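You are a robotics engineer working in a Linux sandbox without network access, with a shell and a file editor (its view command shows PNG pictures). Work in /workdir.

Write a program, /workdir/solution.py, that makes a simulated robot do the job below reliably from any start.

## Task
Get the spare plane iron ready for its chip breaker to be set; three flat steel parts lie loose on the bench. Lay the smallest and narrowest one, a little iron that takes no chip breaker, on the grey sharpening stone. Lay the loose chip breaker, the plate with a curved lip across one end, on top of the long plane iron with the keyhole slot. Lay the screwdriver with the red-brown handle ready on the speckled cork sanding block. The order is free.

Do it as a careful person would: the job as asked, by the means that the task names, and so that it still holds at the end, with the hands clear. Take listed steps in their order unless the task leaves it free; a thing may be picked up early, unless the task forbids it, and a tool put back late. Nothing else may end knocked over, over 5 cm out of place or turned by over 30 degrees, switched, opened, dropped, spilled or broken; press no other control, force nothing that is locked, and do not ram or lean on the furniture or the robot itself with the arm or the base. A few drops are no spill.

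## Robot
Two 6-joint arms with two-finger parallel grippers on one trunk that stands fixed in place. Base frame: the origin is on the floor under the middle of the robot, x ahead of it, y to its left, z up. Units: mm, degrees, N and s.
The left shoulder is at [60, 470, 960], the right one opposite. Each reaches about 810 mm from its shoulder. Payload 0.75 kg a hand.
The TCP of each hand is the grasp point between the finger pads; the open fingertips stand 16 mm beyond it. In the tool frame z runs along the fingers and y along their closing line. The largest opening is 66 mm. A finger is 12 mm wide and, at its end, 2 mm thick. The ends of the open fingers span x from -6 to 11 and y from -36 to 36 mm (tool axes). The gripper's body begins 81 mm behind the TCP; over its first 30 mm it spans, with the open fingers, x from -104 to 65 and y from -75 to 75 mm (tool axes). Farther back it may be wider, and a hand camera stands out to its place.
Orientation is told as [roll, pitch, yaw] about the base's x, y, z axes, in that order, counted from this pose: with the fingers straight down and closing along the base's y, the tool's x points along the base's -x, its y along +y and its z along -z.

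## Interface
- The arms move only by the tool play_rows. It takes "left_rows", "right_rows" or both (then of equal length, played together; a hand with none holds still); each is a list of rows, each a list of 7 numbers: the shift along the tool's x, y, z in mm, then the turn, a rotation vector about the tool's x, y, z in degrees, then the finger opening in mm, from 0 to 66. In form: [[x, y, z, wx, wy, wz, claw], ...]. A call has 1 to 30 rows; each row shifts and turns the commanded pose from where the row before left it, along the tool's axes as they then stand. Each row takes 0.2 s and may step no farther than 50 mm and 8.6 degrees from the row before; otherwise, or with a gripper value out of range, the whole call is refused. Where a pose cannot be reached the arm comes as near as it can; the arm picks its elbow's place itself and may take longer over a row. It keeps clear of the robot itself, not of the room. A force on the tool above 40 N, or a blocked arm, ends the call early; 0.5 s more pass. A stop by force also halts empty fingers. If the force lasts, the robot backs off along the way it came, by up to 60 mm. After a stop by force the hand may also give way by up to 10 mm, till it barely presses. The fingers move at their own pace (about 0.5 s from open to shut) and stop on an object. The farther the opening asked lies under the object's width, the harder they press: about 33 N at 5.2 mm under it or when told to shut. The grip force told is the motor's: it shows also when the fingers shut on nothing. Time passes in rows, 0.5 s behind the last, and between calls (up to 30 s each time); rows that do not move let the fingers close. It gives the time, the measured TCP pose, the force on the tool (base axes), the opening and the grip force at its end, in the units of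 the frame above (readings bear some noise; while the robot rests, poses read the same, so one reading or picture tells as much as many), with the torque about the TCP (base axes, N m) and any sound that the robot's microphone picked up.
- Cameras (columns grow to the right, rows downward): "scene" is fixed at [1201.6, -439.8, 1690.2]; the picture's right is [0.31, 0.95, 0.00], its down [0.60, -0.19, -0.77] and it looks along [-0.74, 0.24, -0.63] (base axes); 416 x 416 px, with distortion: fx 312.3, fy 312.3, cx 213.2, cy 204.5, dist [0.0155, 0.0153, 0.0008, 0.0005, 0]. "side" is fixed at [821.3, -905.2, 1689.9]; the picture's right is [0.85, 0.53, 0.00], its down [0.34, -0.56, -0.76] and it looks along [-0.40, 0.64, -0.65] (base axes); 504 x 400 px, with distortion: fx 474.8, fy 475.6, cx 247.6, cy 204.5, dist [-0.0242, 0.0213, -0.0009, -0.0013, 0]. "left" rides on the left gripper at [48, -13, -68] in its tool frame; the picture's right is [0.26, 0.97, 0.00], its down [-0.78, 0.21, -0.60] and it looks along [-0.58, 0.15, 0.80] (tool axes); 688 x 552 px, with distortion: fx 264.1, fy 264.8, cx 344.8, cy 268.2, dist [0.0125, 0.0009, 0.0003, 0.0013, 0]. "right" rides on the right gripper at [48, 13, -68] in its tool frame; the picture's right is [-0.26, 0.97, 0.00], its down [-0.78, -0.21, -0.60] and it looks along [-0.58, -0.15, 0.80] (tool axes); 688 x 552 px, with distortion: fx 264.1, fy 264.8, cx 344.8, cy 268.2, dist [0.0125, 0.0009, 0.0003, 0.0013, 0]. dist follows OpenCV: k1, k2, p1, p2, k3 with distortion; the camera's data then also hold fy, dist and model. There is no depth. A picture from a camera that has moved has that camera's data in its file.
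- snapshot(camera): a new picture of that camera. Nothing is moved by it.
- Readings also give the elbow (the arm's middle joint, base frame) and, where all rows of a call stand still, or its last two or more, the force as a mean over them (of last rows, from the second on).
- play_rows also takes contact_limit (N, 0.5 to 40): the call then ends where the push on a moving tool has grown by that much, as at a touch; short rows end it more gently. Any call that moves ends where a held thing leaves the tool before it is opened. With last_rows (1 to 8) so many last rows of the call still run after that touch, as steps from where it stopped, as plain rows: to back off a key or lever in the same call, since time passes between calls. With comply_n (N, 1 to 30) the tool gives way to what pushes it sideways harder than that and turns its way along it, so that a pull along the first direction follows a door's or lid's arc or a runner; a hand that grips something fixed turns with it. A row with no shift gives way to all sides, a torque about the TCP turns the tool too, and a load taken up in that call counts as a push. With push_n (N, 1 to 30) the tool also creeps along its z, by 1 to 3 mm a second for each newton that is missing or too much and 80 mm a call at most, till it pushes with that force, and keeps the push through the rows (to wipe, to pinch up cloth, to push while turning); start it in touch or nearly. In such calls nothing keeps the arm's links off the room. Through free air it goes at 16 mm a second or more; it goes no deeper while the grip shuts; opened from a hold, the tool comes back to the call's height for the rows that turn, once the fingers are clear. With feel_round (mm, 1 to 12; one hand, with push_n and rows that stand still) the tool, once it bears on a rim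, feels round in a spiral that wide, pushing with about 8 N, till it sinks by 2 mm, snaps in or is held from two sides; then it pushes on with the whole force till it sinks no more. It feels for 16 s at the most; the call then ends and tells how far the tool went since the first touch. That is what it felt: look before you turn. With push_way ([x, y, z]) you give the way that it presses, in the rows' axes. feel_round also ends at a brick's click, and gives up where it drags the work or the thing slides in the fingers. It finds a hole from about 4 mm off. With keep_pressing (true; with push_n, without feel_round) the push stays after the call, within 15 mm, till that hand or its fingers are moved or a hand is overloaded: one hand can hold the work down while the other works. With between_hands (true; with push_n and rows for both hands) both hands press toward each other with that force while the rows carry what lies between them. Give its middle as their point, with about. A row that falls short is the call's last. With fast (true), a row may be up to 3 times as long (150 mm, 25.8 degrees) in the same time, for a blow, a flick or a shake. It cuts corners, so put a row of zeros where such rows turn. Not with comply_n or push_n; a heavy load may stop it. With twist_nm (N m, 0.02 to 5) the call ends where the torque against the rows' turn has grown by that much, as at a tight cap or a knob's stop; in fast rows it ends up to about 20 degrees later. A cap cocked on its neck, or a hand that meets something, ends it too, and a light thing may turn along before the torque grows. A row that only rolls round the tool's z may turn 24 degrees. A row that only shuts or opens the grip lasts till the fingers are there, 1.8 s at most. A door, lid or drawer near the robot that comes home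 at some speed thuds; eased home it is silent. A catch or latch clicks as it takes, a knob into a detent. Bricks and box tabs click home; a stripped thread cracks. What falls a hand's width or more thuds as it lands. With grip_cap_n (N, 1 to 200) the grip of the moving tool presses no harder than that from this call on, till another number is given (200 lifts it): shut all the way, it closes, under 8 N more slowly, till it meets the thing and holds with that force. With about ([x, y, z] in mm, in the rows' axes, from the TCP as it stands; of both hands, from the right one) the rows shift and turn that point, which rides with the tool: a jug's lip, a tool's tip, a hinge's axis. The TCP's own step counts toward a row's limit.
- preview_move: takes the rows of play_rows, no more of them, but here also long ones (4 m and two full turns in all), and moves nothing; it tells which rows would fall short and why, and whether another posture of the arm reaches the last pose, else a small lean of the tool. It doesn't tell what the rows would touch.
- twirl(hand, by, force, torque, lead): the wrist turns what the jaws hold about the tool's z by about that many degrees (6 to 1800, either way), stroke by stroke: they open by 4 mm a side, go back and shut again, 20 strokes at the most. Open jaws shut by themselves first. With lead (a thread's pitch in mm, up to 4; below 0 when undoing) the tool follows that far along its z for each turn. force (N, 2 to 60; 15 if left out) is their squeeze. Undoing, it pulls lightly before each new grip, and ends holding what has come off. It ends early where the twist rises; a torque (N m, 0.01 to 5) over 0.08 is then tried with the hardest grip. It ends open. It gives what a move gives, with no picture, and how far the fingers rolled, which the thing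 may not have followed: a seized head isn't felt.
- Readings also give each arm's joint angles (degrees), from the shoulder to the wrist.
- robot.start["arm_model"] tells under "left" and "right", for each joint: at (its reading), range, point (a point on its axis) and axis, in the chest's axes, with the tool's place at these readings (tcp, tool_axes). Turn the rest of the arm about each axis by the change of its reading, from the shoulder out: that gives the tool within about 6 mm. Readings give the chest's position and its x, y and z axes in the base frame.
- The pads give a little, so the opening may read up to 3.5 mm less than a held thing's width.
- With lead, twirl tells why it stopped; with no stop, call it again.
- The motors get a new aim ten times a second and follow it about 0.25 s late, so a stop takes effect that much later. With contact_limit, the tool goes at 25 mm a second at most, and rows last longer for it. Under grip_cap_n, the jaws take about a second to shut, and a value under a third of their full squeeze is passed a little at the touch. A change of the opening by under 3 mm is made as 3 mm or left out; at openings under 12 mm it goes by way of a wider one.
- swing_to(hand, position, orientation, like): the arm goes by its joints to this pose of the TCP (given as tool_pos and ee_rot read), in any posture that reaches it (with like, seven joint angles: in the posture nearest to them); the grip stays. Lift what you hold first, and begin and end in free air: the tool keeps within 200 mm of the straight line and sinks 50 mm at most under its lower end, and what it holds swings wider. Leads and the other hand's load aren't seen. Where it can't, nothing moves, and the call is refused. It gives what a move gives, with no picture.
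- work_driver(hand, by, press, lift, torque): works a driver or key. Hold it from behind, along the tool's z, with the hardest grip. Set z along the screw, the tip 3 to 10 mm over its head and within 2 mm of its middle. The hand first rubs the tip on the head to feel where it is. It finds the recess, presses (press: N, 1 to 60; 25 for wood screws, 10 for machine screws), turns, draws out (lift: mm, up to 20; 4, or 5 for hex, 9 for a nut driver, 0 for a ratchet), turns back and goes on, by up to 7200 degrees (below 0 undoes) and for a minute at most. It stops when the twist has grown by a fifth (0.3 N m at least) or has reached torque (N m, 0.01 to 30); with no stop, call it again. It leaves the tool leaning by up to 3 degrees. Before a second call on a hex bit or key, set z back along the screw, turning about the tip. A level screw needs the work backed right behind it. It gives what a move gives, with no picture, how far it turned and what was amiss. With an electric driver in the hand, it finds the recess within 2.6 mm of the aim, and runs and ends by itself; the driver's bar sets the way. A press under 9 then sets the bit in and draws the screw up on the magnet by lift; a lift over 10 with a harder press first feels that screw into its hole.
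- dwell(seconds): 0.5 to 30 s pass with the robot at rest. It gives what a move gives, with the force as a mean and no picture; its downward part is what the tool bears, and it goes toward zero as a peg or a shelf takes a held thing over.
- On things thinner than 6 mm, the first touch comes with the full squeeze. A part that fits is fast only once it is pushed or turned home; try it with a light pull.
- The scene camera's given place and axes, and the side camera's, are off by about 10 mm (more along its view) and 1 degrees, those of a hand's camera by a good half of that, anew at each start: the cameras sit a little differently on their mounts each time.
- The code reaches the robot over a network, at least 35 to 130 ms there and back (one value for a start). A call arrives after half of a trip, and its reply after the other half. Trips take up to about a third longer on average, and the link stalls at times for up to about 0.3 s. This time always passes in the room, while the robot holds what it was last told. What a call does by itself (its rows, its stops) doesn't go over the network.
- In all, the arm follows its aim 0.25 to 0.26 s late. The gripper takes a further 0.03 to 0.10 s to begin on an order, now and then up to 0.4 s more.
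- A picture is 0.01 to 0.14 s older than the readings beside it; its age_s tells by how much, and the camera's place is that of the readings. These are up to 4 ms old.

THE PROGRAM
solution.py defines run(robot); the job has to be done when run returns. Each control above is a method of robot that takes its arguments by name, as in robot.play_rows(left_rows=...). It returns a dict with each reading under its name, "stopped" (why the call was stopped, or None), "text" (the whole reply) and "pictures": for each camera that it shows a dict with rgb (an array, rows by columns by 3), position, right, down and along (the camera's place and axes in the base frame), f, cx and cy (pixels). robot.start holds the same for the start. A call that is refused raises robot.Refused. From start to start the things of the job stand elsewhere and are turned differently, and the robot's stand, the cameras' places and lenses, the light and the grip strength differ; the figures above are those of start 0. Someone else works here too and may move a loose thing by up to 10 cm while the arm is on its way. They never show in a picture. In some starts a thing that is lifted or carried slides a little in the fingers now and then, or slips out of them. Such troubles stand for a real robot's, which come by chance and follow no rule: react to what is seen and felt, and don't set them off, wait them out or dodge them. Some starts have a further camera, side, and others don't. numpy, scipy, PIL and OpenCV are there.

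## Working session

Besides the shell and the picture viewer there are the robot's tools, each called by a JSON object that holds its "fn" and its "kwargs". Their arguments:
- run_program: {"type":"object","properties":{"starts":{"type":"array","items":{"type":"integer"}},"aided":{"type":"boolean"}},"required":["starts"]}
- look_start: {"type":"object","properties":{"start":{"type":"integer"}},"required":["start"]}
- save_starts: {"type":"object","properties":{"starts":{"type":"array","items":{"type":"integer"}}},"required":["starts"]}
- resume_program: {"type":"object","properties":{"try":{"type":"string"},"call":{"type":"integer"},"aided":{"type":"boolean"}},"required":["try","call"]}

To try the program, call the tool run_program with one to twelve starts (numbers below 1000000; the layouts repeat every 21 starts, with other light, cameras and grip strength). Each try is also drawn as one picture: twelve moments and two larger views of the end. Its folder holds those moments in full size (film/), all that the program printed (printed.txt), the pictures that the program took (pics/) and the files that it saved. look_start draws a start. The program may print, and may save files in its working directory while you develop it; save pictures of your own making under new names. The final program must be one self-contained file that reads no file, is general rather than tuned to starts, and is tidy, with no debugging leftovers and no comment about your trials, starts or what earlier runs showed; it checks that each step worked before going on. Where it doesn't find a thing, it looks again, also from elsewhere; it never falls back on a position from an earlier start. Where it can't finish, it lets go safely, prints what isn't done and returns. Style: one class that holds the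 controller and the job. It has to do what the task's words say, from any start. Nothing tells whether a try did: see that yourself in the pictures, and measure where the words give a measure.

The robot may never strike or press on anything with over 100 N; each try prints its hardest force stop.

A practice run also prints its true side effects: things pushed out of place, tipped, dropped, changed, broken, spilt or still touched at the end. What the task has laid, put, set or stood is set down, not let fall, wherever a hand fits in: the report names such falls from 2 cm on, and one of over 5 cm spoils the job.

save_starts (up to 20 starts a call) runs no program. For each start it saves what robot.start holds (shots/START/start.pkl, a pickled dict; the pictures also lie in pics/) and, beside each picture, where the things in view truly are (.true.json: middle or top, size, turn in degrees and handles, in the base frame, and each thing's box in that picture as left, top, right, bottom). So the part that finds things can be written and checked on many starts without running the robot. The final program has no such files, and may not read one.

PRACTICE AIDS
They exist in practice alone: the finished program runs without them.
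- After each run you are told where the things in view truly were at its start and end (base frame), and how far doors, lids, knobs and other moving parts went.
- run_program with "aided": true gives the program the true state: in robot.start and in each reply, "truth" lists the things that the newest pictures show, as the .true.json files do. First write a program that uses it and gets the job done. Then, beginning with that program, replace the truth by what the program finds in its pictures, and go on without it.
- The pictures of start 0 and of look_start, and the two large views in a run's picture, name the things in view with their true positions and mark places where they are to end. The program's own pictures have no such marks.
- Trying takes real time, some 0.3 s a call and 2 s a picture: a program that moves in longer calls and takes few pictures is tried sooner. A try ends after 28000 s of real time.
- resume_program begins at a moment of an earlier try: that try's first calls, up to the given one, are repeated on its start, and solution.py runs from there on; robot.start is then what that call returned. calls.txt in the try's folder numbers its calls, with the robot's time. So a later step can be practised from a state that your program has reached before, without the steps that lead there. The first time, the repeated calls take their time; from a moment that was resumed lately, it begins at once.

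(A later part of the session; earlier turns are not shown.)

{"fn": "run_program", "kwargs": {"starts": [41,24,53,39,10], "aided": true}}

```text
start 41: the program ran to its end; ended at 331 s after 211 calls; force stops 0; side effects: none; picture: runs/017_start41/film.png
truly, at the start (base frame, mm): block plane iron middle [451.0, 73.0, 881.0], turned 92.0 degrees; diamond sharpening stone middle [492.0, -170.0, 893.0], turned 86.0 degrees; spare chip breaker middle [440.0, 173.0, 888.0], turned 0.0 degrees; spare iron middle [504.0, -32.0, 881.0], turned -63.0 degrees; chip breaker screwdriver middle [565.0, 338.0, 890.0], turned -62.0 degrees; sanding block middle [610.0, 207.0, 895.0], turned 139.0 degrees; spare chip breaker screw middle [440.0, 192.0, 883.0], turned to 179.9 degrees (shut 0.0, open 180.0); beeswax block middle [560.0, 450.0, 891.0], turned 70.0 degrees
truly, at the end (base frame, mm): block plane iron middle [494.0, -168.0, 907.0], turned 85.0 degrees; diamond sharpening stone middle [492.0, -170.0, 893.0], turned 86.0 degrees; spare chip breaker middle [494.0, -37.0, 890.0], turned -63.0 degrees; spare iron middle [504.0, -32.0, 881.0], turned -63.0 degrees; chip breaker screwdriver middle [592.0, 218.0, 920.0], turned -121.0 degrees; sanding block middle [610.0, 207.0, 895.0], turned 139.0 degrees; smoothing plane cam lever middle [512.0, -438.0, 988.0], turned to -0.0 degrees (shut 0.0, open 95.0); smoothing plane lateral lever middle [515.0, -415.0, 985.0], turned to 0.0 degrees (shut -24.0, open 24.0); smoothing plane iron middle [508.0, -459.0, 950.0], turned -8.0 degrees; smoothing plane lever cap middle [505.0, -485.0, 939.0], turned -8.0 degrees; smoothing plane chip breaker middle [505.0, -483.0, 932.0], turned -8.0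 degrees; smoothing plane middle [507.0, -466.0, 942.0], turned -8.0 degrees; smoothing plane depth wheel middle [510.0, -446.0, 914.0], turned to 60.0 degrees (shut -120.0, open 240.0); jack plane cam lever middle [613.0, -415.0, 988.0], turned to -0.0 degrees (shut 0.0, open 95.0); jack plane lateral lever middle [616.0, -392.0, 986.0], turned to 0.0 degrees (shut -24.0, open 24.0); beeswax block middle [560.0, 450.0, 891.0], turned 70.0 degrees
truly, parts that move: spare chip breaker screw turns from 0 (shut) to 180 (open) degrees: 179.9 at the start, 178.7 to 180 on the way, 178.7 at the end; smoothing plane cam lever turns from 0 (shut) to 95 (open) degrees: -0 at the start, -0 to -0 on the way, -0 at the end; smoothing plane lateral lever turns from -24 (shut) to 24 (open) degrees: 0 at the start, 0 to 0 on the way, 0 at the end; jack plane cam lever turns from 0 (shut) to 95 (open) degrees: -0 at the start, -0 to -0 on the way, -0 at the end; jack plane lateral lever turns from -24 (shut) to 24 (open) degrees: 0 at the start, 0 to 0 on the way, 0 at the end; smoothing plane depth wheel turns from -120 (shut) to 240 (open) degrees: 60 at the start, 60 to 60 on the way, 60 at the end; short jack plane depth wheel turns from -120 (shut) to 240 (open) degrees: 60 at the start, 60 to 60 on the way, 60 at the end; short jack plane cam lever turns from 0 (shut) to 95 (open) degrees: -0 at the start, -0 to -0 on the way, -0 at the end
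transfer failed: stopped in row 7 (left hand): the held thing left the tool
transfer failed: it has moved
transfer failed: stopped in row 6 (right hand): the held thing left the tool
transfer failed: stopped in row 10 (right hand): the held thing left the tool
transfer failed: stopped in row 9 (right hand): the held thing left the tool
done

start 24: the program ran to its end; ended at 243 s after 163 calls; force stops 1, the hardest at 40 N; side effects: none; picture: runs/017_start24/film.png
truly, at the start (base frame, mm): block plane iron middle [473.0, -13.0, 881.0], turned 161.0 degrees; diamond sharpening stone middle [598.0, -221.0, 893.0], turned -89.0 degrees; spare chip breaker middle [440.0, 123.0, 888.0], turned 0.0 degrees; spare iron middle [504.0, -82.0, 881.0], turned -63.0 degrees; chip breaker screwdriver middle [421.0, 274.0, 890.0], turned -56.0 degrees; sanding block middle [601.0, 100.0, 895.0], turned -144.0 degrees; smoothing plane iron middle [508.0, -509.0, 950.0], turned -8.0 degrees; smoothing plane middle [507.0, -516.0, 942.0], turned -8.0 degrees; jack plane cam lever middle [613.0, -465.0, 988.0], turned to -0.0 degrees (shut 0.0, open 95.0); smoothing plane lever cap middle [505.0, -535.0, 939.0], turned -8.0 degrees
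truly, at the end (base frame, mm): block plane iron middle [593.0, -215.0, 907.0], turned 90.0 degrees; diamond sharpening stone middle [598.0, -221.0, 893.0], turned -89.0 degrees; spare chip breaker middle [498.0, -85.0, 890.0], turned -63.0 degrees; spare iron middle [504.0, -81.0, 881.0], turned -63.0 degrees; chip breaker screwdriver middle [620.0, 106.0, 920.0], turned 107.0 degrees; sanding block middle [601.0, 100.0, 895.0], turned -144.0 degrees; smoothing plane cam lever middle [512.0, -488.0, 988.0], turned to -0.0 degrees (shut 0.0, open 95.0); smoothing plane iron middle [508.0, -509.0, 950.0], turned -8.0 degrees; smoothing plane lever cap middle [505.0, -535.0, 939.0], turned -8.0 degrees; smoothing plane middle [507.0, -516.0, 942.0], turned -8.0 degrees; smoothing plane depth wheel middle [510.0, -496.0, 914.0], turned to 60.0 degrees (shut -120.0, open 240.0); smoothing plane chip breaker middle [505.0, -533.0, 932.0], turned -8.0 degrees; jack plane cam lever middle [613.0, -465.0, 988.0], turned to -0.0 degrees (shut 0.0, open 95.0); beeswax block middle [560.0, 400.0, 891.0], turned 70.0 degrees; jack plane iron middle [609.0, -485.0, 950.0], turned -9.0 degrees; jack plane lever cap middle [605.0, -511.0, 939.0], turned -9.0 degrees
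truly, parts that move: jack plane cam lever turns from 0 (shut) to 95 (open) degrees: -0 at the start, -0 to -0 on the way, -0 at the end; jack plane depth wheel turns from -120 (shut) to 240 (open) degrees: 60 at the start, 60 to 60 on the way, 60 at the end; spare chip breaker screw turns from 0 (shut) to 180 (open) degrees: 179.9 at the start, 177.8 to 180 on the way, 178.4 at the end; smoothing plane lateral lever turns from -24 (shut) to 24 (open) degrees: 0 at the start, 0 to 0 on the way, 0 at the end; smoothing plane cam lever turns from 0 (shut) to 95 (open) degrees: -0 at the start, -0 to -0 on the way, -0 at the end; jack plane lateral lever turns from -24 (shut) to 24 (open) degrees: 0 at the start, 0 to 0 on the way, 0 at the end; smoothing plane depth wheel turns from -120 (shut) to 240 (open) degrees: 60 at the start, 60 to 60 on the way, 60 at the end; short jack plane cam lever turns from 0 (shut) to 95 (open) degrees: -0 at the start, -0 to -0 on the way, -0 at the end
transfer failed: stopped in row 6 (right hand): the held thing left the tool
transfer failed: stopped in row 6 (left hand): the held thing left the tool
transfer failed: it has moved
transfer failed: stopped in row 7 (left hand): the held thing left the tool
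done

start 53: the program ran to its end; ended at 276 s after 194 calls; force stops 0; side effects: none; picture: runs/017_start53/film.png
truly, at the start (base frame, mm): block plane iron middle [498.0, 40.0, 881.0], turned -135.0 degrees; diamond sharpening stone middle [590.0, -170.0, 893.0], turned 90.0 degrees; spare chip breaker middle [490.0, 173.0, 888.0], turned 0.0 degrees; spare iron middle [554.0, -32.0, 881.0], turned -63.0 degrees; chip breaker screwdriver middle [508.0, 289.0, 890.0], turned 85.0 degrees; sanding block middle [650.0, 177.0, 895.0], turned -121.0 degrees; spare chip breaker screw middle [490.0, 192.0, 883.0], turned to 179.9 degrees (shut 0.0, open 180.0); beeswax block middle [610.0, 450.0, 891.0], turned 70.0 degrees; smoothing plane lateral lever middle [565.0, -415.0, 985.0], turned to 0.0 degrees (shut -24.0, open 24.0)
truly, at the end (base frame, mm): block plane iron middle [586.0, -160.0, 907.0], turned 89.0 degrees; diamond sharpening stone middle [590.0, -170.0, 893.0], turned 90.0 degrees; spare chip breaker middle [547.0, -37.0, 891.0], turned -62.0 degrees; spare iron middle [554.0, -32.0, 881.0], turned -62.0 degrees; chip breaker screwdriver middle [678.0, 192.0, 920.0], turned 110.0 degrees; sanding block middle [650.0, 177.0, 895.0], turned -121.0 degrees; smoothing plane cam lever middle [562.0, -438.0, 988.0], turned to -0.0 degrees (shut 0.0, open 95.0); smoothing plane lateral lever middle [565.0, -415.0, 985.0], turned to 0.0 degrees (shut -24.0, open 24.0); smoothing plane iron middle [558.0, -459.0, 950.0], turned -8.0 degrees; smoothing plane lever cap middle [555.0, -485.0, 939.0], turned -8.0 degrees; smoothing plane chip breaker middle [555.0, -483.0, 932.0], turned -8.0 degrees; smoothing plane middle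 [557.0, -466.0, 942.0], turned -8.0 degrees; smoothing plane depth wheel middle [560.0, -446.0, 914.0], turned to 60.0 degrees (shut -120.0, open 240.0); jack plane cam lever middle [663.0, -415.0, 988.0], turned to -0.0 degrees (shut 0.0, open 95.0); beeswax block middle [610.0, 450.0, 891.0], turned 70.0 degrees; jack plane iron middle [659.0, -435.0, 950.0], turned -9.0 degrees
truly, parts that move: spare chip breaker screw turns from 0 (shut) to 180 (open) degrees: 179.9 at the start, 174.2 to 179.9 on the way, 178.1 at the end; smoothing plane lateral lever turns from -24 (shut) to 24 (open) degrees: 0 at the start, 0 to 0 on the way, 0 at the end; smoothing plane cam lever turns from 0 (shut) to 95 (open) degrees: -0 at the start, -0 to -0 on the way, -0 at the end; smoothing plane depth wheel turns from -120 (shut) to 240 (open) degrees: 60 at the start, 60 to 60 on the way, 60 at the end; jack plane cam lever turns from 0 (shut) to 95 (open) degrees: -0 at the start, -0 to -0 on the way, -0 at the end; jack plane lateral lever turns from -24 (shut) to 24 (open) degrees: 0 at the start, 0 to 0 on the way, 0 at the end; jack plane depth wheel turns from -120 (shut) to 240 (open) degrees: 60 at the start, 60 to 60 on the way, 60 at the end; short jack plane depth wheel turns from -120 (shut) to 240 (open) degrees: 60 at the start, 60 to 60 on the way, 60 at the end
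transfer failed: stopped in row 10 (right hand): the held thing left the tool
transfer failed: stopped in row 4 (right hand): the held thing left the tool
done

start 39: the program ran to its end; ended at 254 s after 172 calls; force stops 0; side effects: none; picture: runs/017_start39/film.png
truly, at the start (base frame, mm): block plane iron middle [434.0, -76.0, 881.0], turned -18.0 degrees; diamond sharpening stone middle [540.0, -270.0, 893.0], turned 90.0 degrees; spare chip breaker middle [440.0, 73.0, 888.0], turned 0.0 degrees; spare iron middle [504.0, -132.0, 881.0], turned -63.0 degrees; chip breaker screwdriver middle [356.0, 274.0, 890.0], turned -76.0 degrees; sanding block middle [555.0, 73.0, 895.0], turned -137.0 degrees; spare chip breaker screw middle [440.0, 92.0, 883.0], turned to 179.9 degrees (shut 0.0, open 180.0); beeswax block middle [560.0, 350.0, 891.0], turned 70.0 degrees
truly, at the end (base frame, mm): block plane iron middle [537.0, -269.0, 907.0], turned -90.0 degrees; diamond sharpening stone middle [540.0, -270.0, 893.0], turned 90.0 degrees; spare chip breaker middle [496.0, -135.0, 890.0], turned -63.0 degrees; spare iron middle [504.0, -132.0, 881.0], turned -63.0 degrees; chip breaker screwdriver middle [574.0, 73.0, 920.0], turned -86.0 degrees; sanding block middle [555.0, 73.0, 895.0], turned -137.0 degrees; smoothing plane lateral lever middle [515.0, -515.0, 985.0], turned to 0.0 degrees (shut -24.0, open 24.0); smoothing plane cam lever middle [512.0, -538.0, 988.0], turned to -0.0 degrees (shut 0.0, open 95.0); smoothing plane iron middle [508.0, -559.0, 950.0], turned -8.0 degrees; smoothing plane depth wheel middle [510.0, -546.0, 914.0], turned to 60.0 degrees (shut -120.0, open 240.0); smoothing plane middle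 [507.0, -566.0, 942.0], turned -8.0 degrees; smoothing plane lever cap middle [505.0, -585.0, 939.0], turned -8.0 degrees; smoothing plane chip breaker middle [505.0, -583.0, 932.0], turned -8.0 degrees; jack plane cam lever middle [613.0, -515.0, 988.0], turned to -0.0 degrees (shut 0.0, open 95.0); beeswax block middle [560.0, 350.0, 891.0], turned 70.0 degrees; jack plane iron middle [609.0, -535.0, 950.0], turned -9.0 degrees
truly, parts that move: spare chip breaker screw turns from 0 (shut) to 180 (open) degrees: 179.9 at the start, 178.4 to 179.9 on the way, 178.6 at the end; smoothing plane depth wheel turns from -120 (shut) to 240 (open) degrees: 60 at the start, 60 to 60 on the way, 60 at the end; jack plane lateral lever turns from -24 (shut) to 24 (open) degrees: 0 at the start, 0 to 0 on the way, 0 at the end; jack plane cam lever turns from 0 (shut) to 95 (open) degrees: -0 at the start, -0 to -0 on the way, -0 at the end; jack plane depth wheel turns from -120 (shut) to 240 (open) degrees: 60 at the start, 60 to 60 on the way, 60 at the end; smoothing plane lateral lever turns from -24 (shut) to 24 (open) degrees: 0 at the start, 0 to 0 on the way, 0 at the end; short jack plane depth wheel turns from -120 (shut) to 240 (open) degrees: 60 at the start, 60 to 60 on the way, 60 at the end; short jack plane cam lever turns from 0 (shut) to 95 (open) degrees: -0 at the start, -0 to -0 on the way, -0 at the end
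transfer failed: the long iron isn't where it was
transfer failed: stopped in row 9 (left hand): the held thing left the tool
transfer failed: it has moved
transfer failed: stopped in row 7 (left hand): the held thing left the tool
transfer failed: it has moved
done

start 10: the program ran to its end; ended at 122 s after 78 calls; force stops 0; side effects: none; picture: runs/017_start10/film.png
truly, at the start (base frame, mm): block plane iron middle [499.0, -67.0, 881.0], turned -89.0 degrees; diamond sharpening stone middle [509.0, -256.0, 893.0], turned 85.0 degrees; spare chip breaker middle [440.0, 73.0, 888.0], turned 0.0 degrees; spare iron middle [504.0, -132.0, 881.0], turned -63.0 degrees; chip breaker screwdriver middle [361.0, 248.0, 890.0], turned 12.0 degrees; sanding block middle [554.0, 27.0, 895.0], turned -21.0 degrees; spare chip breaker screw middle [440.0, 92.0, 883.0], turned to 179.9 degrees (shut 0.0, open 180.0); smoothing plane lateral lever middle [515.0, -515.0, 985.0], turned to 0.0 degrees (shut -24.0, open 24.0); smoothing plane cam lever middle [512.0, -538.0, 988.0], turned to -0.0 degrees (shut 0.0, open 95.0); jack plane lateral lever middle [616.0, -492.0, 986.0], turned to 0.0 degrees (shut -24.0, open 24.0); smoothing plane depth wheel middle [510.0, -546.0, 914.0], turned to 60.0 degrees (shut -120.0, open 240.0); smoothing plane iron middle [508.0, -559.0, 950.0], turned -8.0 degrees; smoothing plane middle [507.0, -566.0, 942.0], turned -8.0 degrees; jack plane cam lever middle [613.0, -515.0, 988.0], turned to -0.0 degrees (shut 0.0, open 95.0); smoothing plane lever cap middle [505.0, -585.0, 939.0], turned -8.0 degrees; beeswax block middle [560.0, 350.0, 891.0], turned 70.0 degrees
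truly, at the end (base frame, mm): block plane iron middle [507.0, -255.0, 907.0], turned -95.0 degrees; diamond sharpening stone middle [509.0, -256.0, 893.0], turned 84.0 degrees; spare chip breaker middle [497.0, -134.0, 890.0], turned -63.0 degrees; spare iron middle [504.0, -132.0, 881.0], turned -63.0 degrees; chip breaker screwdriver middle [576.0, 11.0, 920.0], turned 58.0 degrees; sanding block middle [554.0, 27.0, 895.0], turned -21.0 degrees; smoothing plane lateral lever middle [515.0, -515.0, 985.0], turned to 0.0 degrees (shut -24.0, open 24.0); smoothing plane cam lever middle [512.0, -538.0, 988.0], turned to -0.0 degrees (shut 0.0, open 95.0); smoothing plane iron middle [508.0, -559.0, 950.0], turned -8.0 degrees; smoothing plane depth wheel middle [510.0, -546.0, 914.0], turned to 60.0 degrees (shut -120.0, open 240.0); smoothing plane middle [507.0, -566.0, 942.0], turned -8.0 degrees; smoothing plane lever cap middle [505.0, -585.0, 939.0], turned -8.0 degrees; smoothing plane chip breaker middle [505.0, -583.0, 932.0], turned -8.0 degrees; jack plane lateral lever middle [616.0, -492.0, 986.0], turned to 0.0 degrees (shut -24.0, open 24.0); jack plane cam lever middle [613.0, -515.0, 988.0], turned to -0.0 degrees (shut 0.0, open 95.0); beeswax block middle [560.0, 350.0, 891.0], turned 70.0 degrees
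truly, parts that move: spare chip breaker screw turns from 0 (shut) to 180 (open) degrees: 179.9 at the start, 179.1 to 179.9 on the way, 179.1 at the end; smoothing plane lateral lever turns from -24 (shut) to 24 (open) degrees: 0 at the start, 0 to 0 on the way, 0 at the end; smoothing plane cam lever turns from 0 (shut) to 95 (open) degrees: -0 at the start, -0 to -0 on the way, -0 at the end; jack plane lateral lever turns from -24 (shut) to 24 (open) degrees: 0 at the start, 0 to 0 on the way, 0 at the end; smoothing plane depth wheel turns from -120 (shut) to 240 (open) degrees: 60 at the start, 60 to 60 on the way, 60 at the end; jack plane cam lever turns from 0 (shut) to 95 (open) degrees: -0 at the start, -0 to -0 on the way, -0 at the end; short jack plane cam lever turns from 0 (shut) to 95 (open) degrees: -0 at the start, -0 to -0 on the way, -0 at the end; short jack plane depth wheel turns from -120 (shut) to 240 (open) degrees: 60 at the start, 60 to 60 on the way, 60 at the end
done
```

```bash
cd /workdir; ls; ls runs | tail -20; wc -l src/*; cat dev/build.sh; cat dev/ev.sh; cat dev/lg.sh
```

```text
dev
pics
runs
shots
solution.py
src
start0
tmp
014_start30
015_start16
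015_start18
015_start19
015_start20
015_start24
015_start3
015_start33
015_start38
016_start39
016_start41
016_start50
016_start51
016_start53
016_start54
017_start10
017_start24
017_start39
017_start41
017_start53
  184 src/a_head.py
   95 src/b_things.py
  173 src/c_plan.py
  204 src/d_vision.py
  170 src/e_find.py
  543 src/m_job.py
 1369 total
#!/bin/bash
cd /workdir; cat src/[a-z]_*.py > solution.py
[ "$1" = final ] || sed "s/^DROPS=0/DROPS=${1:-0}/" dev/dbg.py >> solution.py
python -c "import ast;ast.parse(open('solution.py').read())" && python -c "import sys; sys.dont_write_bytecode=True; import solution"; wc -l solution.py
#!/bin/bash
# ev.sh run_start from to : events only
f=$(ls -d /workdir/runs/$1/ | head -1)dbg.txt
grep "== [gr]\|DROP \|STOP\|failed\|plan\|fingers 0" $f | grep -v "== recover\|failed: DROP\|failed: stopped" | sed 's/  */ /g; s/; the commanded.*//; s/ F \[.*w / w /' | sed -n "${2:-1},${3:-60}p" | cut -c1-120
#!/bin/bash
# lg.sh run_start pattern nlines
f=$(ls -d /workdir/runs/$1*/ | head -1)dbg.txt
awk -v p="$2" '$0~p{f=1} f' $f | grep -v "^        (" | sed 's/ tw \[[^]]*\] mt [0-9.]*//; s/ lean \[[^]]*\]//; s/  */ /g' | head -${3:-50} | cut -c1-${4:-170}
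```

```bash
cd /workdir; cat src/a_head.py src/b_things.py src/c_plan.py
```

```text
"""Lay the little iron on the stone, the chip breaker on the long iron and the screwdriver on the cork block.

Lengths are in mm and angles in degrees. A pose is a 4 x 4 matrix in the base frame. A thing's own frame has its
origin on the surface under its middle, x along its length (away from the edge, lip or blade) and z up.
"""
import itertools

import cv2
import numpy as np
from scipy.linalg import block_diag
from scipy.ndimage import map_coordinates
from scipy.optimize import linprog
from scipy.spatial import ConvexHull
from scipy.spatial.transform import Rotation

HANDS = ("left", "right")
BENCH_Z = 880.0

# The arms: shoulders, link lengths and the range of the six joints (the elbow is 0 when stretched).
SHOULDER = {"left": np.array([60.0, 470.0, 960.0]), "right": np.array([60.0, -470.0, 960.0])}
UPPER_ARM, FOREARM, WRIST_TO_TCP = 305.85, 300.0, 199.74
JOINT_LOW = np.array([-170.0, -88.0, 20.0, -165.0, 8.0, -168.0])
JOINT_HIGH = np.array([170.0, 78.0, 160.0, 165.0, 121.0, 168.0])
REACH = 598.0  # from shoulder to wrist, short of full stretch
JOINTS = {"left": slice(0, 6), "right": slice(6, 12)}  # each arm's share in a vector over all joints

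# The hands, in the tool frame.
FINGERS_DOWN = np.diag([-1.0, 1.0, -1.0, 1.0])
TIP = np.array([8.2, 0.0, 16.0])  # between the fingertips' corners on the camera's side
TIP_WIDTH, TIP_THICKNESS = 9.7, 2.3
FULL_OPENING = 66.0


# ---------------------------------------------------------------- poses and kinematics

def shift(x=0.0, y=0.0, z=0.0):
    """Translation; the arguments may be arrays."""
    offset = np.stack(np.broadcast_arrays(x, y, z), -1)
    pose = np.tile(np.eye(4), offset.shape[:-1] + (1, 1))
    pose[..., :3, 3] = offset
    return pose


def turn(axis, angle):
    """Rotation about the axis 'x', 'y' or 'z'; the angle may be an array."""
    angle = np.radians(angle)
    i, j = {"x": (1, 2), "y": (2, 0), "z": (0, 1)}[axis]
    pose = np.tile(np.eye(4), angle.shape + (1, 1))
    pose[..., i, i] = pose[..., j, j] = np.cos(angle)
    pose[..., j, i], pose[..., i, j] = np.sin(angle), -np.sin(angle)
    return pose


def step_pose(step):
    """The pose of a shift and a rotation vector."""
    pose = shift(*step[:3])
    pose[:3, :3] = Rotation.from_rotvec(step[3:], degrees=True).as_matrix()
    return pose


def step_between(a, b):
    """The shift and rotation vector that lead from pose a to pose b, in a's axes."""
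    relative = np.linalg.inv(a) @ b
    return np.r_[relative[:3, 3], Rotation.from_matrix(relative[:3, :3]).as_rotvec(degrees=True)]


def apply(pose, points):
    return np.asarray(points) @ np.swapaxes(pose[..., :3, :3], -1, -2) + (
        pose[:3, 3] if pose.ndim == 2 else pose[..., None, :3, 3])


def heading(pose):
    return np.degrees(np.arctan2(pose[..., 1, 0], pose[..., 0, 0]))


def combinations(*values):
    """One row for each way to choose from these lists of values."""
    return np.array(list(itertools.product(*values)), float)


def wrap(angle):
    return (angle + 180.0) % 360.0 - 180.0


def forward(hand, q):
    return (shift(*SHOULDER[hand]) @ turn("z", q[0]) @ turn("y", q[1]) @ shift(z=UPPER_ARM) @ turn("y", q[2])
            @ shift(z=FOREARM) @ turn("z", q[3]) @ turn("y", q[4]) @ turn("z", q[5]) @ shift(z=WRIST_TO_TCP))


def slopes_of(measure, q):
    """How a measure changes with each of these joint angles."""
    return (np.array([measure(q + 0.01 * unit) for unit in np.eye(len(q))]) - measure(q)).T / 0.01


def inverse(hand, tool):
    """Joint angles for tool poses, elbow up. Out of reach the elbow's angle is 0."""
    wrist = tool[..., :3, 3] - WRIST_TO_TCP * tool[..., :3, 2] - SHOULDER[hand]
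    base = np.degrees(np.arctan2(wrist[..., 1], wrist[..., 0]))
    cosine = np.clip(((wrist ** 2).sum(-1) - UPPER_ARM ** 2 - FOREARM ** 2) / (2 * UPPER_ARM * FOREARM), -1, 1)
    elbow = np.arccos(cosine)
    shoulder = np.degrees(np.arctan2(np.hypot(wrist[..., 0], wrist[..., 1]), wrist[..., 2])
                          - np.arctan2(FOREARM * np.sin(elbow), UPPER_ARM + FOREARM * cosine))
    elbow = np.degrees(elbow)
    m = turn("y", -shoulder - elbow) @ turn("z", -base) @ tool
    rest = np.degrees([np.arctan2(m[..., 1, 2], m[..., 0, 2]), np.arccos(np.clip(m[..., 2, 2], -1, 1)),
                       np.arctan2(m[..., 2, 1], -m[..., 2, 0])])
    return np.stack([base, shoulder, elbow, *rest], -1)


def hand_pose(x, y, z, direction, tilt):
    """The tool with its fingertips at x, y, z, leaning by tilt so that the fingers point towards direction."""
    return shift(x, y, z) @ turn("z", direction) @ turn("y", -np.asarray(tilt)) @ FINGERS_DOWN @ shift(*-TIP)


PARK = {hand: hand_pose(330, 0.85 * SHOULDER[hand][1], BENCH_Z + 250, 0, 10) for hand in HANDS}


def friction_leads(q):
    """How far each joint's command has to lead it against friction, going backward and going forward."""
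    lever = (UPPER_ARM * np.sin(np.radians(q[1])) + FOREARM * np.sin(np.radians(q[1] + q[2]))) / 500
    return (np.array([-0.18, -1.15 - 1.35 * lever, -1.0, -0.25, -0.25, -0.17]),
            np.array([0.18, -0.28, -0.1, 0.2, 0.22, 0.17]))


def offset_doubt(hand):
    """The covariance of the joint readings' errors: degrees each, but only millimetres at the tool together."""
    q = inverse(hand, hand_pose(500, 0.4 * SHOULDER[hand][1], BENCH_Z + 60, 0, 15))
    slopes = slopes_of(lambda q: forward(hand, q)[:3, 3], q) / 5.0
    return np.linalg.inv(np.diag(np.array([1.0, 0.7, 1.2, 2.2, 2.0, 2.5]) ** -2) + slopes.T @ slopes)


OFFSET_DOUBT = block_diag(*map(offset_doubt, HANDS))


def sighted(sighting, offsets):
    """A thing's pose from the hand that saw it, that arm's joint readings and the pose seen in the tool frame."""
    hand, q, in_tool = sighting
    return forward(hand, q + offsets[JOINTS[hand]]) @ in_tool


def within_reach(hand, tools):
    """Tool poses, drawn level towards the shoulder as far as the arm's reach demands."""
    wrist = tools[..., :3, 3] - WRIST_TO_TCP * tools[..., :3, 2] - SHOULDER[hand]
    share = np.sqrt(REACH ** 2 - wrist[..., 2] ** 2) / np.hypot(wrist[..., 0], wrist[..., 1])
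    return shift(*(wrist[..., i] * np.minimum(share - 1, 0) for i in (0, 1))) @ tools


def line(start, goal, pace):
    """The poses that follow start on the straight way to goal, at most pace mm or a fifth of that in degrees apart."""
    step = step_between(start, goal)
    count = int(max(np.linalg.norm(step[:3]), 5 * np.linalg.norm(step[3:])) / pace + 0.99)
    return [start @ step_pose(step * (i + 1) / count) for i in range(count)]


def path_over(hand, start, goal, heights, pace):
    """Tool poses from over start to over goal, the fingertips at these two heights, turning as the wrist allows."""
    places, leans = [], []
    for pose, height in zip((start, goal), heights):
        tip = apply(pose, TIP)
        outward = np.degrees(np.arctan2(*(tip - SHOULDER[hand])[1::-1]))
        direction = outward + wrap(heading(pose @ FINGERS_DOWN) - outward)
        places.append([*tip[:2], height, direction])
        leans.append(turn("z", -direction) @ shift(*-tip) @ pose @ shift(*TIP))
    way, leaning = np.subtract(places[1], places[0]), step_between(*leans)
    count = int(max(np.linalg.norm(way[:3]), 5 * np.hypot(way[3], np.linalg.norm(leaning))) / (0.9 * pace)) + 1
    return [shift(x, y, z) @ turn("z", direction) @ leans[0] @ step_pose(leaning * i / count) @ shift(*-TIP)
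            for i, (x, y, z, direction) in enumerate(np.linspace(*places, count + 1))]


def inclination(pose):
    return np.degrees(np.arccos(np.clip(pose[2, 2], -1, 1)))


def lean_and_height(pose):
    return np.r_[np.degrees(pose[:2, 2]), pose[2, 3] - BENCH_Z]


def levelled(pose):
    """A thing's pose without the slight lean that the errors of arm and fit give it."""
    return shift(*pose[:3, 3]) @ turn("z", heading(pose)) if inclination(pose) < 7 else pose


def lies_on_bench(pose):
    return inclination(pose) < 1 and pose[2, 3] < BENCH_Z + 14

# ---------------------------------------------------------------- the things

SMALL, LONG, BREAKER = "little iron", "long iron", "chip breaker"
STONE, CORK, DRIVER = "sharpening stone", "cork block", "screwdriver"
JOBS = {SMALL: STONE, BREAKER: LONG, DRIVER: CORK}
SEARCH_ORDER = (STONE, CORK, DRIVER, LONG, BREAKER, SMALL)
ATTEMPTS, PATIENCE = 25, 6  # tries for a part in all, and in a row without getting it off its place
EDGE_MARGIN = 25.0  # how far a part's middle is kept from where the bench may end
PLACE_HEIGHT = {STONE: 26.0, LONG: 2.0, CORK: 30.0}

# Half outlines as (x, y, z) along the left side: of the top face, or for the screwdriver of its axis and radius.
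BREAKER_SLOPE = 5.3
HALF_OUTLINE = {
    SMALL: [(-54.5, 17.5, 0.5), (-48.7, 17.5, 3), (45.9, 17.5, 3), (52.8, 12.1, 3), (55, 0, 3)],
    LONG: [(-86.5, 25.4, 2), (49.6, 25.4, 2), (85.1, 16.3, 2), (86.5, 13, 2)],
    BREAKER: [(x, y, 9 + x * np.tan(np.radians(BREAKER_SLOPE)))
              for x, y in ((-64, 25.4), (39.6, 25.4), (61, 17.1), (63.7, 12))],
    STONE: [(-101.5, 38, 26), (101.5, 38, 26)],
    CORK: [(-55, 31, 30), (55, 31, 30)],
    DRIVER: [(x, r, 10 + 0.07 * x) for x, r in (
        (-73, 6), (-61, 6), (-47, 2.4), (-24.2, 2.4), (-24, 7), (-11.7, 7), (-10.5, 10.5), (-1, 9.1), (13, 13),
        (27, 14.1), (45, 15.5), (57, 14.6), (67, 14), (73, 7.6))],
}
# How each part is gripped: where along it, its width there, and the fingertips' height over its support.
GRIP_X = {SMALL: 0.0, BREAKER: 0.0, DRIVER: 30.0}
GRIP_WIDTH = {SMALL: 35.0, BREAKER: 50.8, DRIVER: 31.0}
GRIP_Z = {SMALL: 0.0, BREAKER: 0.0, DRIVER: 4.0}
LANDING_RISK = {SMALL: 1.0, BREAKER: 0.15, DRIVER: 0.0}  # how much it matters that a fingertip lands on thin steel
# How far over that height the fingertips make their last stop, and how far under it they are told to go.
HOVER_Z = {SMALL: 9.0, BREAKER: 15.0, DRIVER: 14.0}
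PRESS_Z = {SMALL: 5.0, BREAKER: 3.0, DRIVER: 0.0}
DOWN_Z = {SMALL: 2.8, BREAKER: 3.6, DRIVER: 3.0}  # how far over it they may end
PLACE_TOLERANCE = {SMALL: 4.0, BREAKER: 2.0, DRIVER: 4.0}
# Where the shut fingertips hook a part to draw it along, and how far beyond that they are set.
HOOK = {SMALL: (-8.0, 0.0, -5.0), BREAKER: (-3.0, 0.0, 0.0), DRIVER: (25.0, 0.0, 8.0)}
HOOK_BEYOND = {SMALL: 0.0, BREAKER: 0.0, DRIVER: 26.0}
# The points of a part that have to lie over its target.
FOOTING = {
    SMALL: [(x, y, 0) for x in (-55, 55) for y in (-17.5, 17.5)],
    BREAKER: [(-64, 0, 0), (30, 0, 0)],
    DRIVER: [(-5, 0, 0), (50, 0, 0)],
}


def outline(name):
    """The closed outline, counter-clockwise from above."""
    left = np.array(HALF_OUTLINE[name], float)
    return np.vstack([left * [1, -1, 1], left[::-1][left[::-1, 1] > 0]])


def along_sides(corners, spacing, closed=True):
    """Evenly spread points on a polygon's sides, and the sides' directions there."""
    corners = np.asarray(corners, float)
    points, directions = [], []
    for a, b in zip(corners, np.roll(corners, -1, 0) if closed else corners[1:]):
        length = np.linalg.norm(b - a)
        count = int(length / spacing + 0.3)
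        points += [a + (b - a) * (i + 0.5) / count for i in range(count)]
        directions += [(b - a) / length] * count
    return np.reshape(points, (-1, 3)), np.reshape(directions, (-1, 3))


def bulk(name):
    """Points on the thing's upper rims, for keeping clear of it."""
    points = along_sides(outline(name), 6.0)[0]
    if name == DRIVER:
        points[:, 2] += 0.8 * np.abs(points[:, 1])
    if name == STONE:
        points = np.vstack([points, along_sides(outline(name) * [1.16, 1.21, 0.7], 8.0)[0]])
    return points


BULK = {name: bulk(name) for name in HALF_OUTLINE}

HALF_SIZE = {name: np.abs(outline(name)).max(0)[:2] for name in HALF_OUTLINE}


def distances(name, pose, points):
    """How far points lie, seen from above, outside the rectangle round a thing; below 0 inside it."""
    beyond = np.abs(apply(np.linalg.inv(pose), points)[..., :2]) - HALF_SIZE[name]
    return np.linalg.norm(np.maximum(beyond, 0), axis=-1) + np.minimum(beyond.max(-1), 0)


def resting(name, pose, poses):
    """The pose in which a thing that is let go here comes to lie on the bench and the other things."""
    flat = shift(*pose[:2, 3], BENCH_Z) @ turn("z", heading(pose))
    grid = combinations(np.linspace(-1, 1, 15), np.linspace(-1, 1, 7), [0]) * [*HALF_SIZE[name], 0]
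    heights = np.zeros(len(grid))
    for other in set(poses) & set(PLACE_HEIGHT) if name in JOBS else ():
        heights = np.maximum(heights, PLACE_HEIGHT[other] * (distances(other, poses[other], apply(flat, grid)) < 0))
    if heights.max() < 5:
        return flat
    along, across, height = linprog([GRIP_X[name], 0, 1], -(grid + [0, 0, 1]), -heights, bounds=(None, None)).x
    return flat @ shift(z=height) @ turn("y", -np.degrees(np.arctan(along))) @ turn("x", np.degrees(np.arctan(across)))

# ---------------------------------------------------------------- planning

def grip_pose(part, side, tilt, offset):
    """The tool in the part's frame: the fingers point along it (side 0) or against it (side 180)."""
    return hand_pose(GRIP_X[part] + offset, 0.0, GRIP_Z[part], side, tilt)


def excess(value, scale):
    return (np.maximum(value, 0.0) / scale) ** 2


def strain(hand, tools):
    """What tool poses cost the arm: little at ease, much near full stretch, infinite beyond a joint's range."""
    q = inverse(hand, tools)
    cost = (excess(52 - q[..., 2], 13) + excess(25 - q[..., 4], 12) + excess(np.abs(q[..., 5]) - 130, 30)
            + excess(9 - np.minimum(q - JOINT_LOW, JOINT_HIGH - q), 3).sum(-1))
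    return np.where(((q > JOINT_LOW) & (q < JOINT_HIGH)).all(-1), cost, np.inf)


def free_gaps(tools, half_width, obstacles):
    """The room for each finger (at -y and +y) beside a part of this half width, less the finger's own thickness."""
    x, y, z = np.moveaxis(apply(np.linalg.inv(tools), obstacles), -1, 0)
    depth = np.maximum(TIP[2] - z, 0)
    beside = (x < TIP[0] + 0.22 * depth + 5) & (x > TIP[0] - TIP_WIDTH - 0.34 * depth - 5) & (z < TIP[2] + 6)
    room = np.where(beside & (depth < 100), np.abs(y) - half_width - TIP_THICKNESS - 0.42 * depth, np.inf)
    return np.stack([np.where(y * side > 0, room, np.inf).min(-1, initial=np.inf) for side in (-1, 1)], -1)


def low_and_high(part, pose, obstacles):
    """The obstacles around a part: those that a fingertip beside it may land on, and those that stand higher."""
    low = apply(np.linalg.inv(pose), obstacles)[:, 2] < 6.5
    return obstacles[low & (distances(part, pose, obstacles) > 0)], obstacles[~low]


def body_clearance(hand, tools, obstacles):
    """The least distance from the gripper's body and camera to the obstacles and the bench."""
    camera = np.array([48.0, -13.0 if hand == "left" else 13.0, -68.0])
    local = apply(np.linalg.inv(tools), obstacles)
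    to_body = np.linalg.norm(local - np.clip(local, [-104, -75, -200], [65, 75, -81]), axis=-1).min(-1, initial=99)
    to_camera = np.linalg.norm(local - camera, axis=-1).min(-1, initial=99) - 22
    heights = apply(tools, [camera, (65, 0, -81), (-104, 0, -81)])[..., 2] - BENCH_Z - [22, 0, 0]
    return np.minimum(np.minimum(to_body, to_camera), heights.min(-1))


def pose_cost(hand, tools, part, obstacles):
    """The cost of gripping or releasing the part at these tool poses."""
    cost = strain(hand, tools)
    for index in np.array_split(np.flatnonzero(np.isfinite(cost)), cost.size // 500 + 1):
        chosen = tools.reshape(-1, 4, 4)[index]
        gaps = free_gaps(chosen, GRIP_WIDTH[part] / 2, obstacles)
        clearance = body_clearance(hand, chosen, obstacles)
        cost.flat[index] += excess(11 - gaps, 3).sum(-1) + np.where(clearance > 8, excess(25 - clearance, 10), np.inf)
    return cost


def goal_poses(part):
    """Ways for a part to lie on its target, in the target's frame, and what each costs."""
    target = JOBS[part]
    if part == BREAKER:
        return shift([-8.0, 8.0], 0.0, PLACE_HEIGHT[target]) @ turn("z", [0.0, 180.0]), np.array([0.0, 8.0])
    x, y, yaw = combinations(range(-40, 41, 10), (-8, 0, 8), range(0, 360, 10)).T
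    footing = np.array(FOOTING[part])
    poses = shift(x, y, PLACE_HEIGHT[target]) @ turn("z", yaw) @ shift(-footing[:, 0].mean())
    margin = (np.array(HALF_OUTLINE[target][1][:2]) - np.abs(apply(poses, footing)[..., :2])).min((1, 2))
    cost = excess(margin.max() - margin, 7) + (x / 40) ** 2 + np.sin(np.radians(yaw)) ** 2
    return poses[margin > 6], cost[margin > 6]


GOALS = {part: goal_poses(part) for part in JOBS}


def grip_options(part):
    """The ways to hold a part, as (side, tilt, offset), and what each costs."""
    offsets = {SMALL: range(-30, 31, 10), BREAKER: range(-20, 21, 10), DRIVER: range(-10, 11, 10)}[part]
    options = combinations((0, 180), range(5, 46, 5), offsets)
    return options, excess(options[:, 1] - 10, 14) + (options[:, 2] / 15) ** 2


GRIPS = {part: grip_options(part) for part in JOBS}


def plan_goal(hand, part, grips, target_pose, obstacles):
    """For each grip the cheapest way to lay the part on its target: its cost and its index in GOALS."""
    poses, cost = GOALS[part]
    total = cost + pose_cost(hand, (target_pose @ poses)[None] @ grips[:, None], part, obstacles)
    return total.min(1), total.argmin(1)


def relay_spots(part, front, obstacles):
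    """Poses for the part on the bench between the arms, away from everything else, and what each costs."""
    x, y, yaw = combinations(front + np.arange(EDGE_MARGIN, 145, 10), range(-120, 181, 12), range(0, 360, 15)).T
    poses = shift(x, y, BENCH_Z) @ turn("z", yaw)
    inside = apply(poses, outline(part))[..., 0].min(1) - front
    apart = np.array([distances(part, pose, obstacles).min() for pose in poses])
    usable = (apart > 8) & (inside > -20)
    return poses[usable], (excess(25 - apart, 8) + excess(15 - inside, 12))[usable]


def obstacle_points(poses, *left_out):
    return np.vstack([apply(pose, BULK[name]) for name, pose in poses.items() if name not in left_out]
                     + [np.zeros((1, 3))])


def pick_costs(part, pose, obstacles):
    """For each hand, what it costs to take a part that lies at this pose with each of its grips."""
    options, option_cost = GRIPS[part]
    tools = pose @ grip_pose(part, *options.T)
    low, high = low_and_high(part, pose, obstacles)
    landing = np.minimum(excess(11 - free_gaps(tools, GRIP_WIDTH[part] / 2, low), 3), 14).sum(-1)
    return {hand: option_cost + pose_cost(hand, tools, part, high) + landing * LANDING_RISK[part] for hand in HANDS}


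def plan(part, poses, front, bias):
    """Choose how to move a part: (cost, hand, grip, spot). With a spot it is laid on the bench there, to be taken
    afresh; without, it goes straight to its target. bias lists a hand, a grip and what grips like it cost extra."""
    target, obstacles = JOBS[part], obstacle_points(poses, part)
    options, option_cost = GRIPS[part]
    grips, pick = grip_pose(part, *options.T), pick_costs(part, poses[part], obstacles)
    for hand, option, extra in bias:
        spread = [1, 12, 12] if extra > 0 else [1, 40, 60]
        pick[hand] += extra * np.exp(-(((options - option) / spread) ** 2).sum(1))
    lay = {hand: plan_goal(hand, part, grips, poses[target], obstacle_points(poses, part, target))[0] for hand in HANDS}
    plans = [((pick[hand] + lay[hand]).min(), hand, options[(pick[hand] + lay[hand]).argmin()], None) for hand in HANDS]
    relay_cost = 3.0
    if min(plan[0] for plan in plans) > relay_cost + min(pick[hand].min() for hand in HANDS):
        spots, spot_cost = relay_spots(part, front, obstacles)
        if len(spots):
            tools = spots[:, None] @ grips
            strains = {hand: strain(hand, tools) for hand in HANDS}
            onward = np.min([option_cost + lay[hand] + strains[hand] for hand in HANDS], axis=(0, 2))
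            for hand in HANDS:
                total = pick[hand] + strains[hand] + (relay_cost + spot_cost + onward)[:, None]
                best = np.argsort(total, axis=None)[:300]
                spot, grip = np.unravel_index(best, total.shape)
                total = (pick[hand][grip] + pose_cost(hand, tools[spot, grip], part, obstacles)
                         + (relay_cost + spot_cost + onward)[spot])
                plans.append((total.min(), hand, options[grip[total.argmin()]], spots[spot[total.argmin()]]))
    return min(plans, key=lambda plan: plan[0])


def plan_drag(part, poses, front):
    """Choose how to draw a part to where it is easier to grip: (cost, hand, tool at the start, tool at the end)."""
    pose, obstacles = poses[part], obstacle_points(poses, part)
    flat, hook = shift(*pose[:2, 3], BENCH_Z) @ turn("z", heading(pose)), apply(pose, HOOK[part])
    plans = [(np.inf, None, None, None)]
    for angle, length in itertools.product(range(0, 360, 20), range(25, 126, 20)):
        way = apply(turn("z", angle), [1.0, 0, 0])
        stages = shift(*np.outer(way, np.linspace(0, length, 8))) @ flat
        apart = distances(part, stages, obstacles).min(1)
        if apart[-1] < 3 or apart.min() < min(apart[0], 3) - 2 or stages[-1, 0, 3] < front + EDGE_MARGIN:
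            continue
        cost = length / 40 + min(costs.min() for costs in pick_costs(part, stages[-1], obstacles).values())
        direction, tilt = combinations(range(0, 360, 15), range(10, 46, 5)).T
        start = hand_pose(*(hook - HOOK_BEYOND[part] * way), direction, tilt)
        end = shift(*length * way[:2], BENCH_Z + HOOK[part][2] - hook[2]) @ start
        for hand in HANDS:
            total = cost + excess(tilt - 15, 14) + sum(strain(hand, tools) + excess(
                25 - body_clearance(hand, tools, obstacles), 5) for tools in (start, end))
            total += np.abs(np.cos(np.radians(direction - angle)) + 1)
            plans.append((total.min(), hand, start[total.argmin()], end[total.argmin()]))
    return min(plans, key=lambda plan: plan[0])


def way_out(part, pose, front, obstacles):
    """The shortest level shift that draws a part clear of what lies on or against it, but not to the bench's edge."""
    angles, lengths = np.radians(np.arange(0, 360, 30))[:, None], np.arange(0, 81, 5)
    shifts = shift(lengths * np.cos(angles), lengths * np.sin(angles))
    apart = distances(part, shifts @ pose, obstacles[np.linalg.norm(obstacles - pose[:3, 3], axis=1) < 160])
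    crowding = np.maximum(4 - apart, 0).sum(-1)
    outward = min(front + EDGE_MARGIN - pose[0, 3], 0) - shifts[..., 0, 3]
    cost = lengths + 3 * crowding + 0.2 * np.cumsum(crowding, axis=1) + excess(outward, 2)
    return shifts[np.unravel_index(cost.argmin(), cost.shape)]
```

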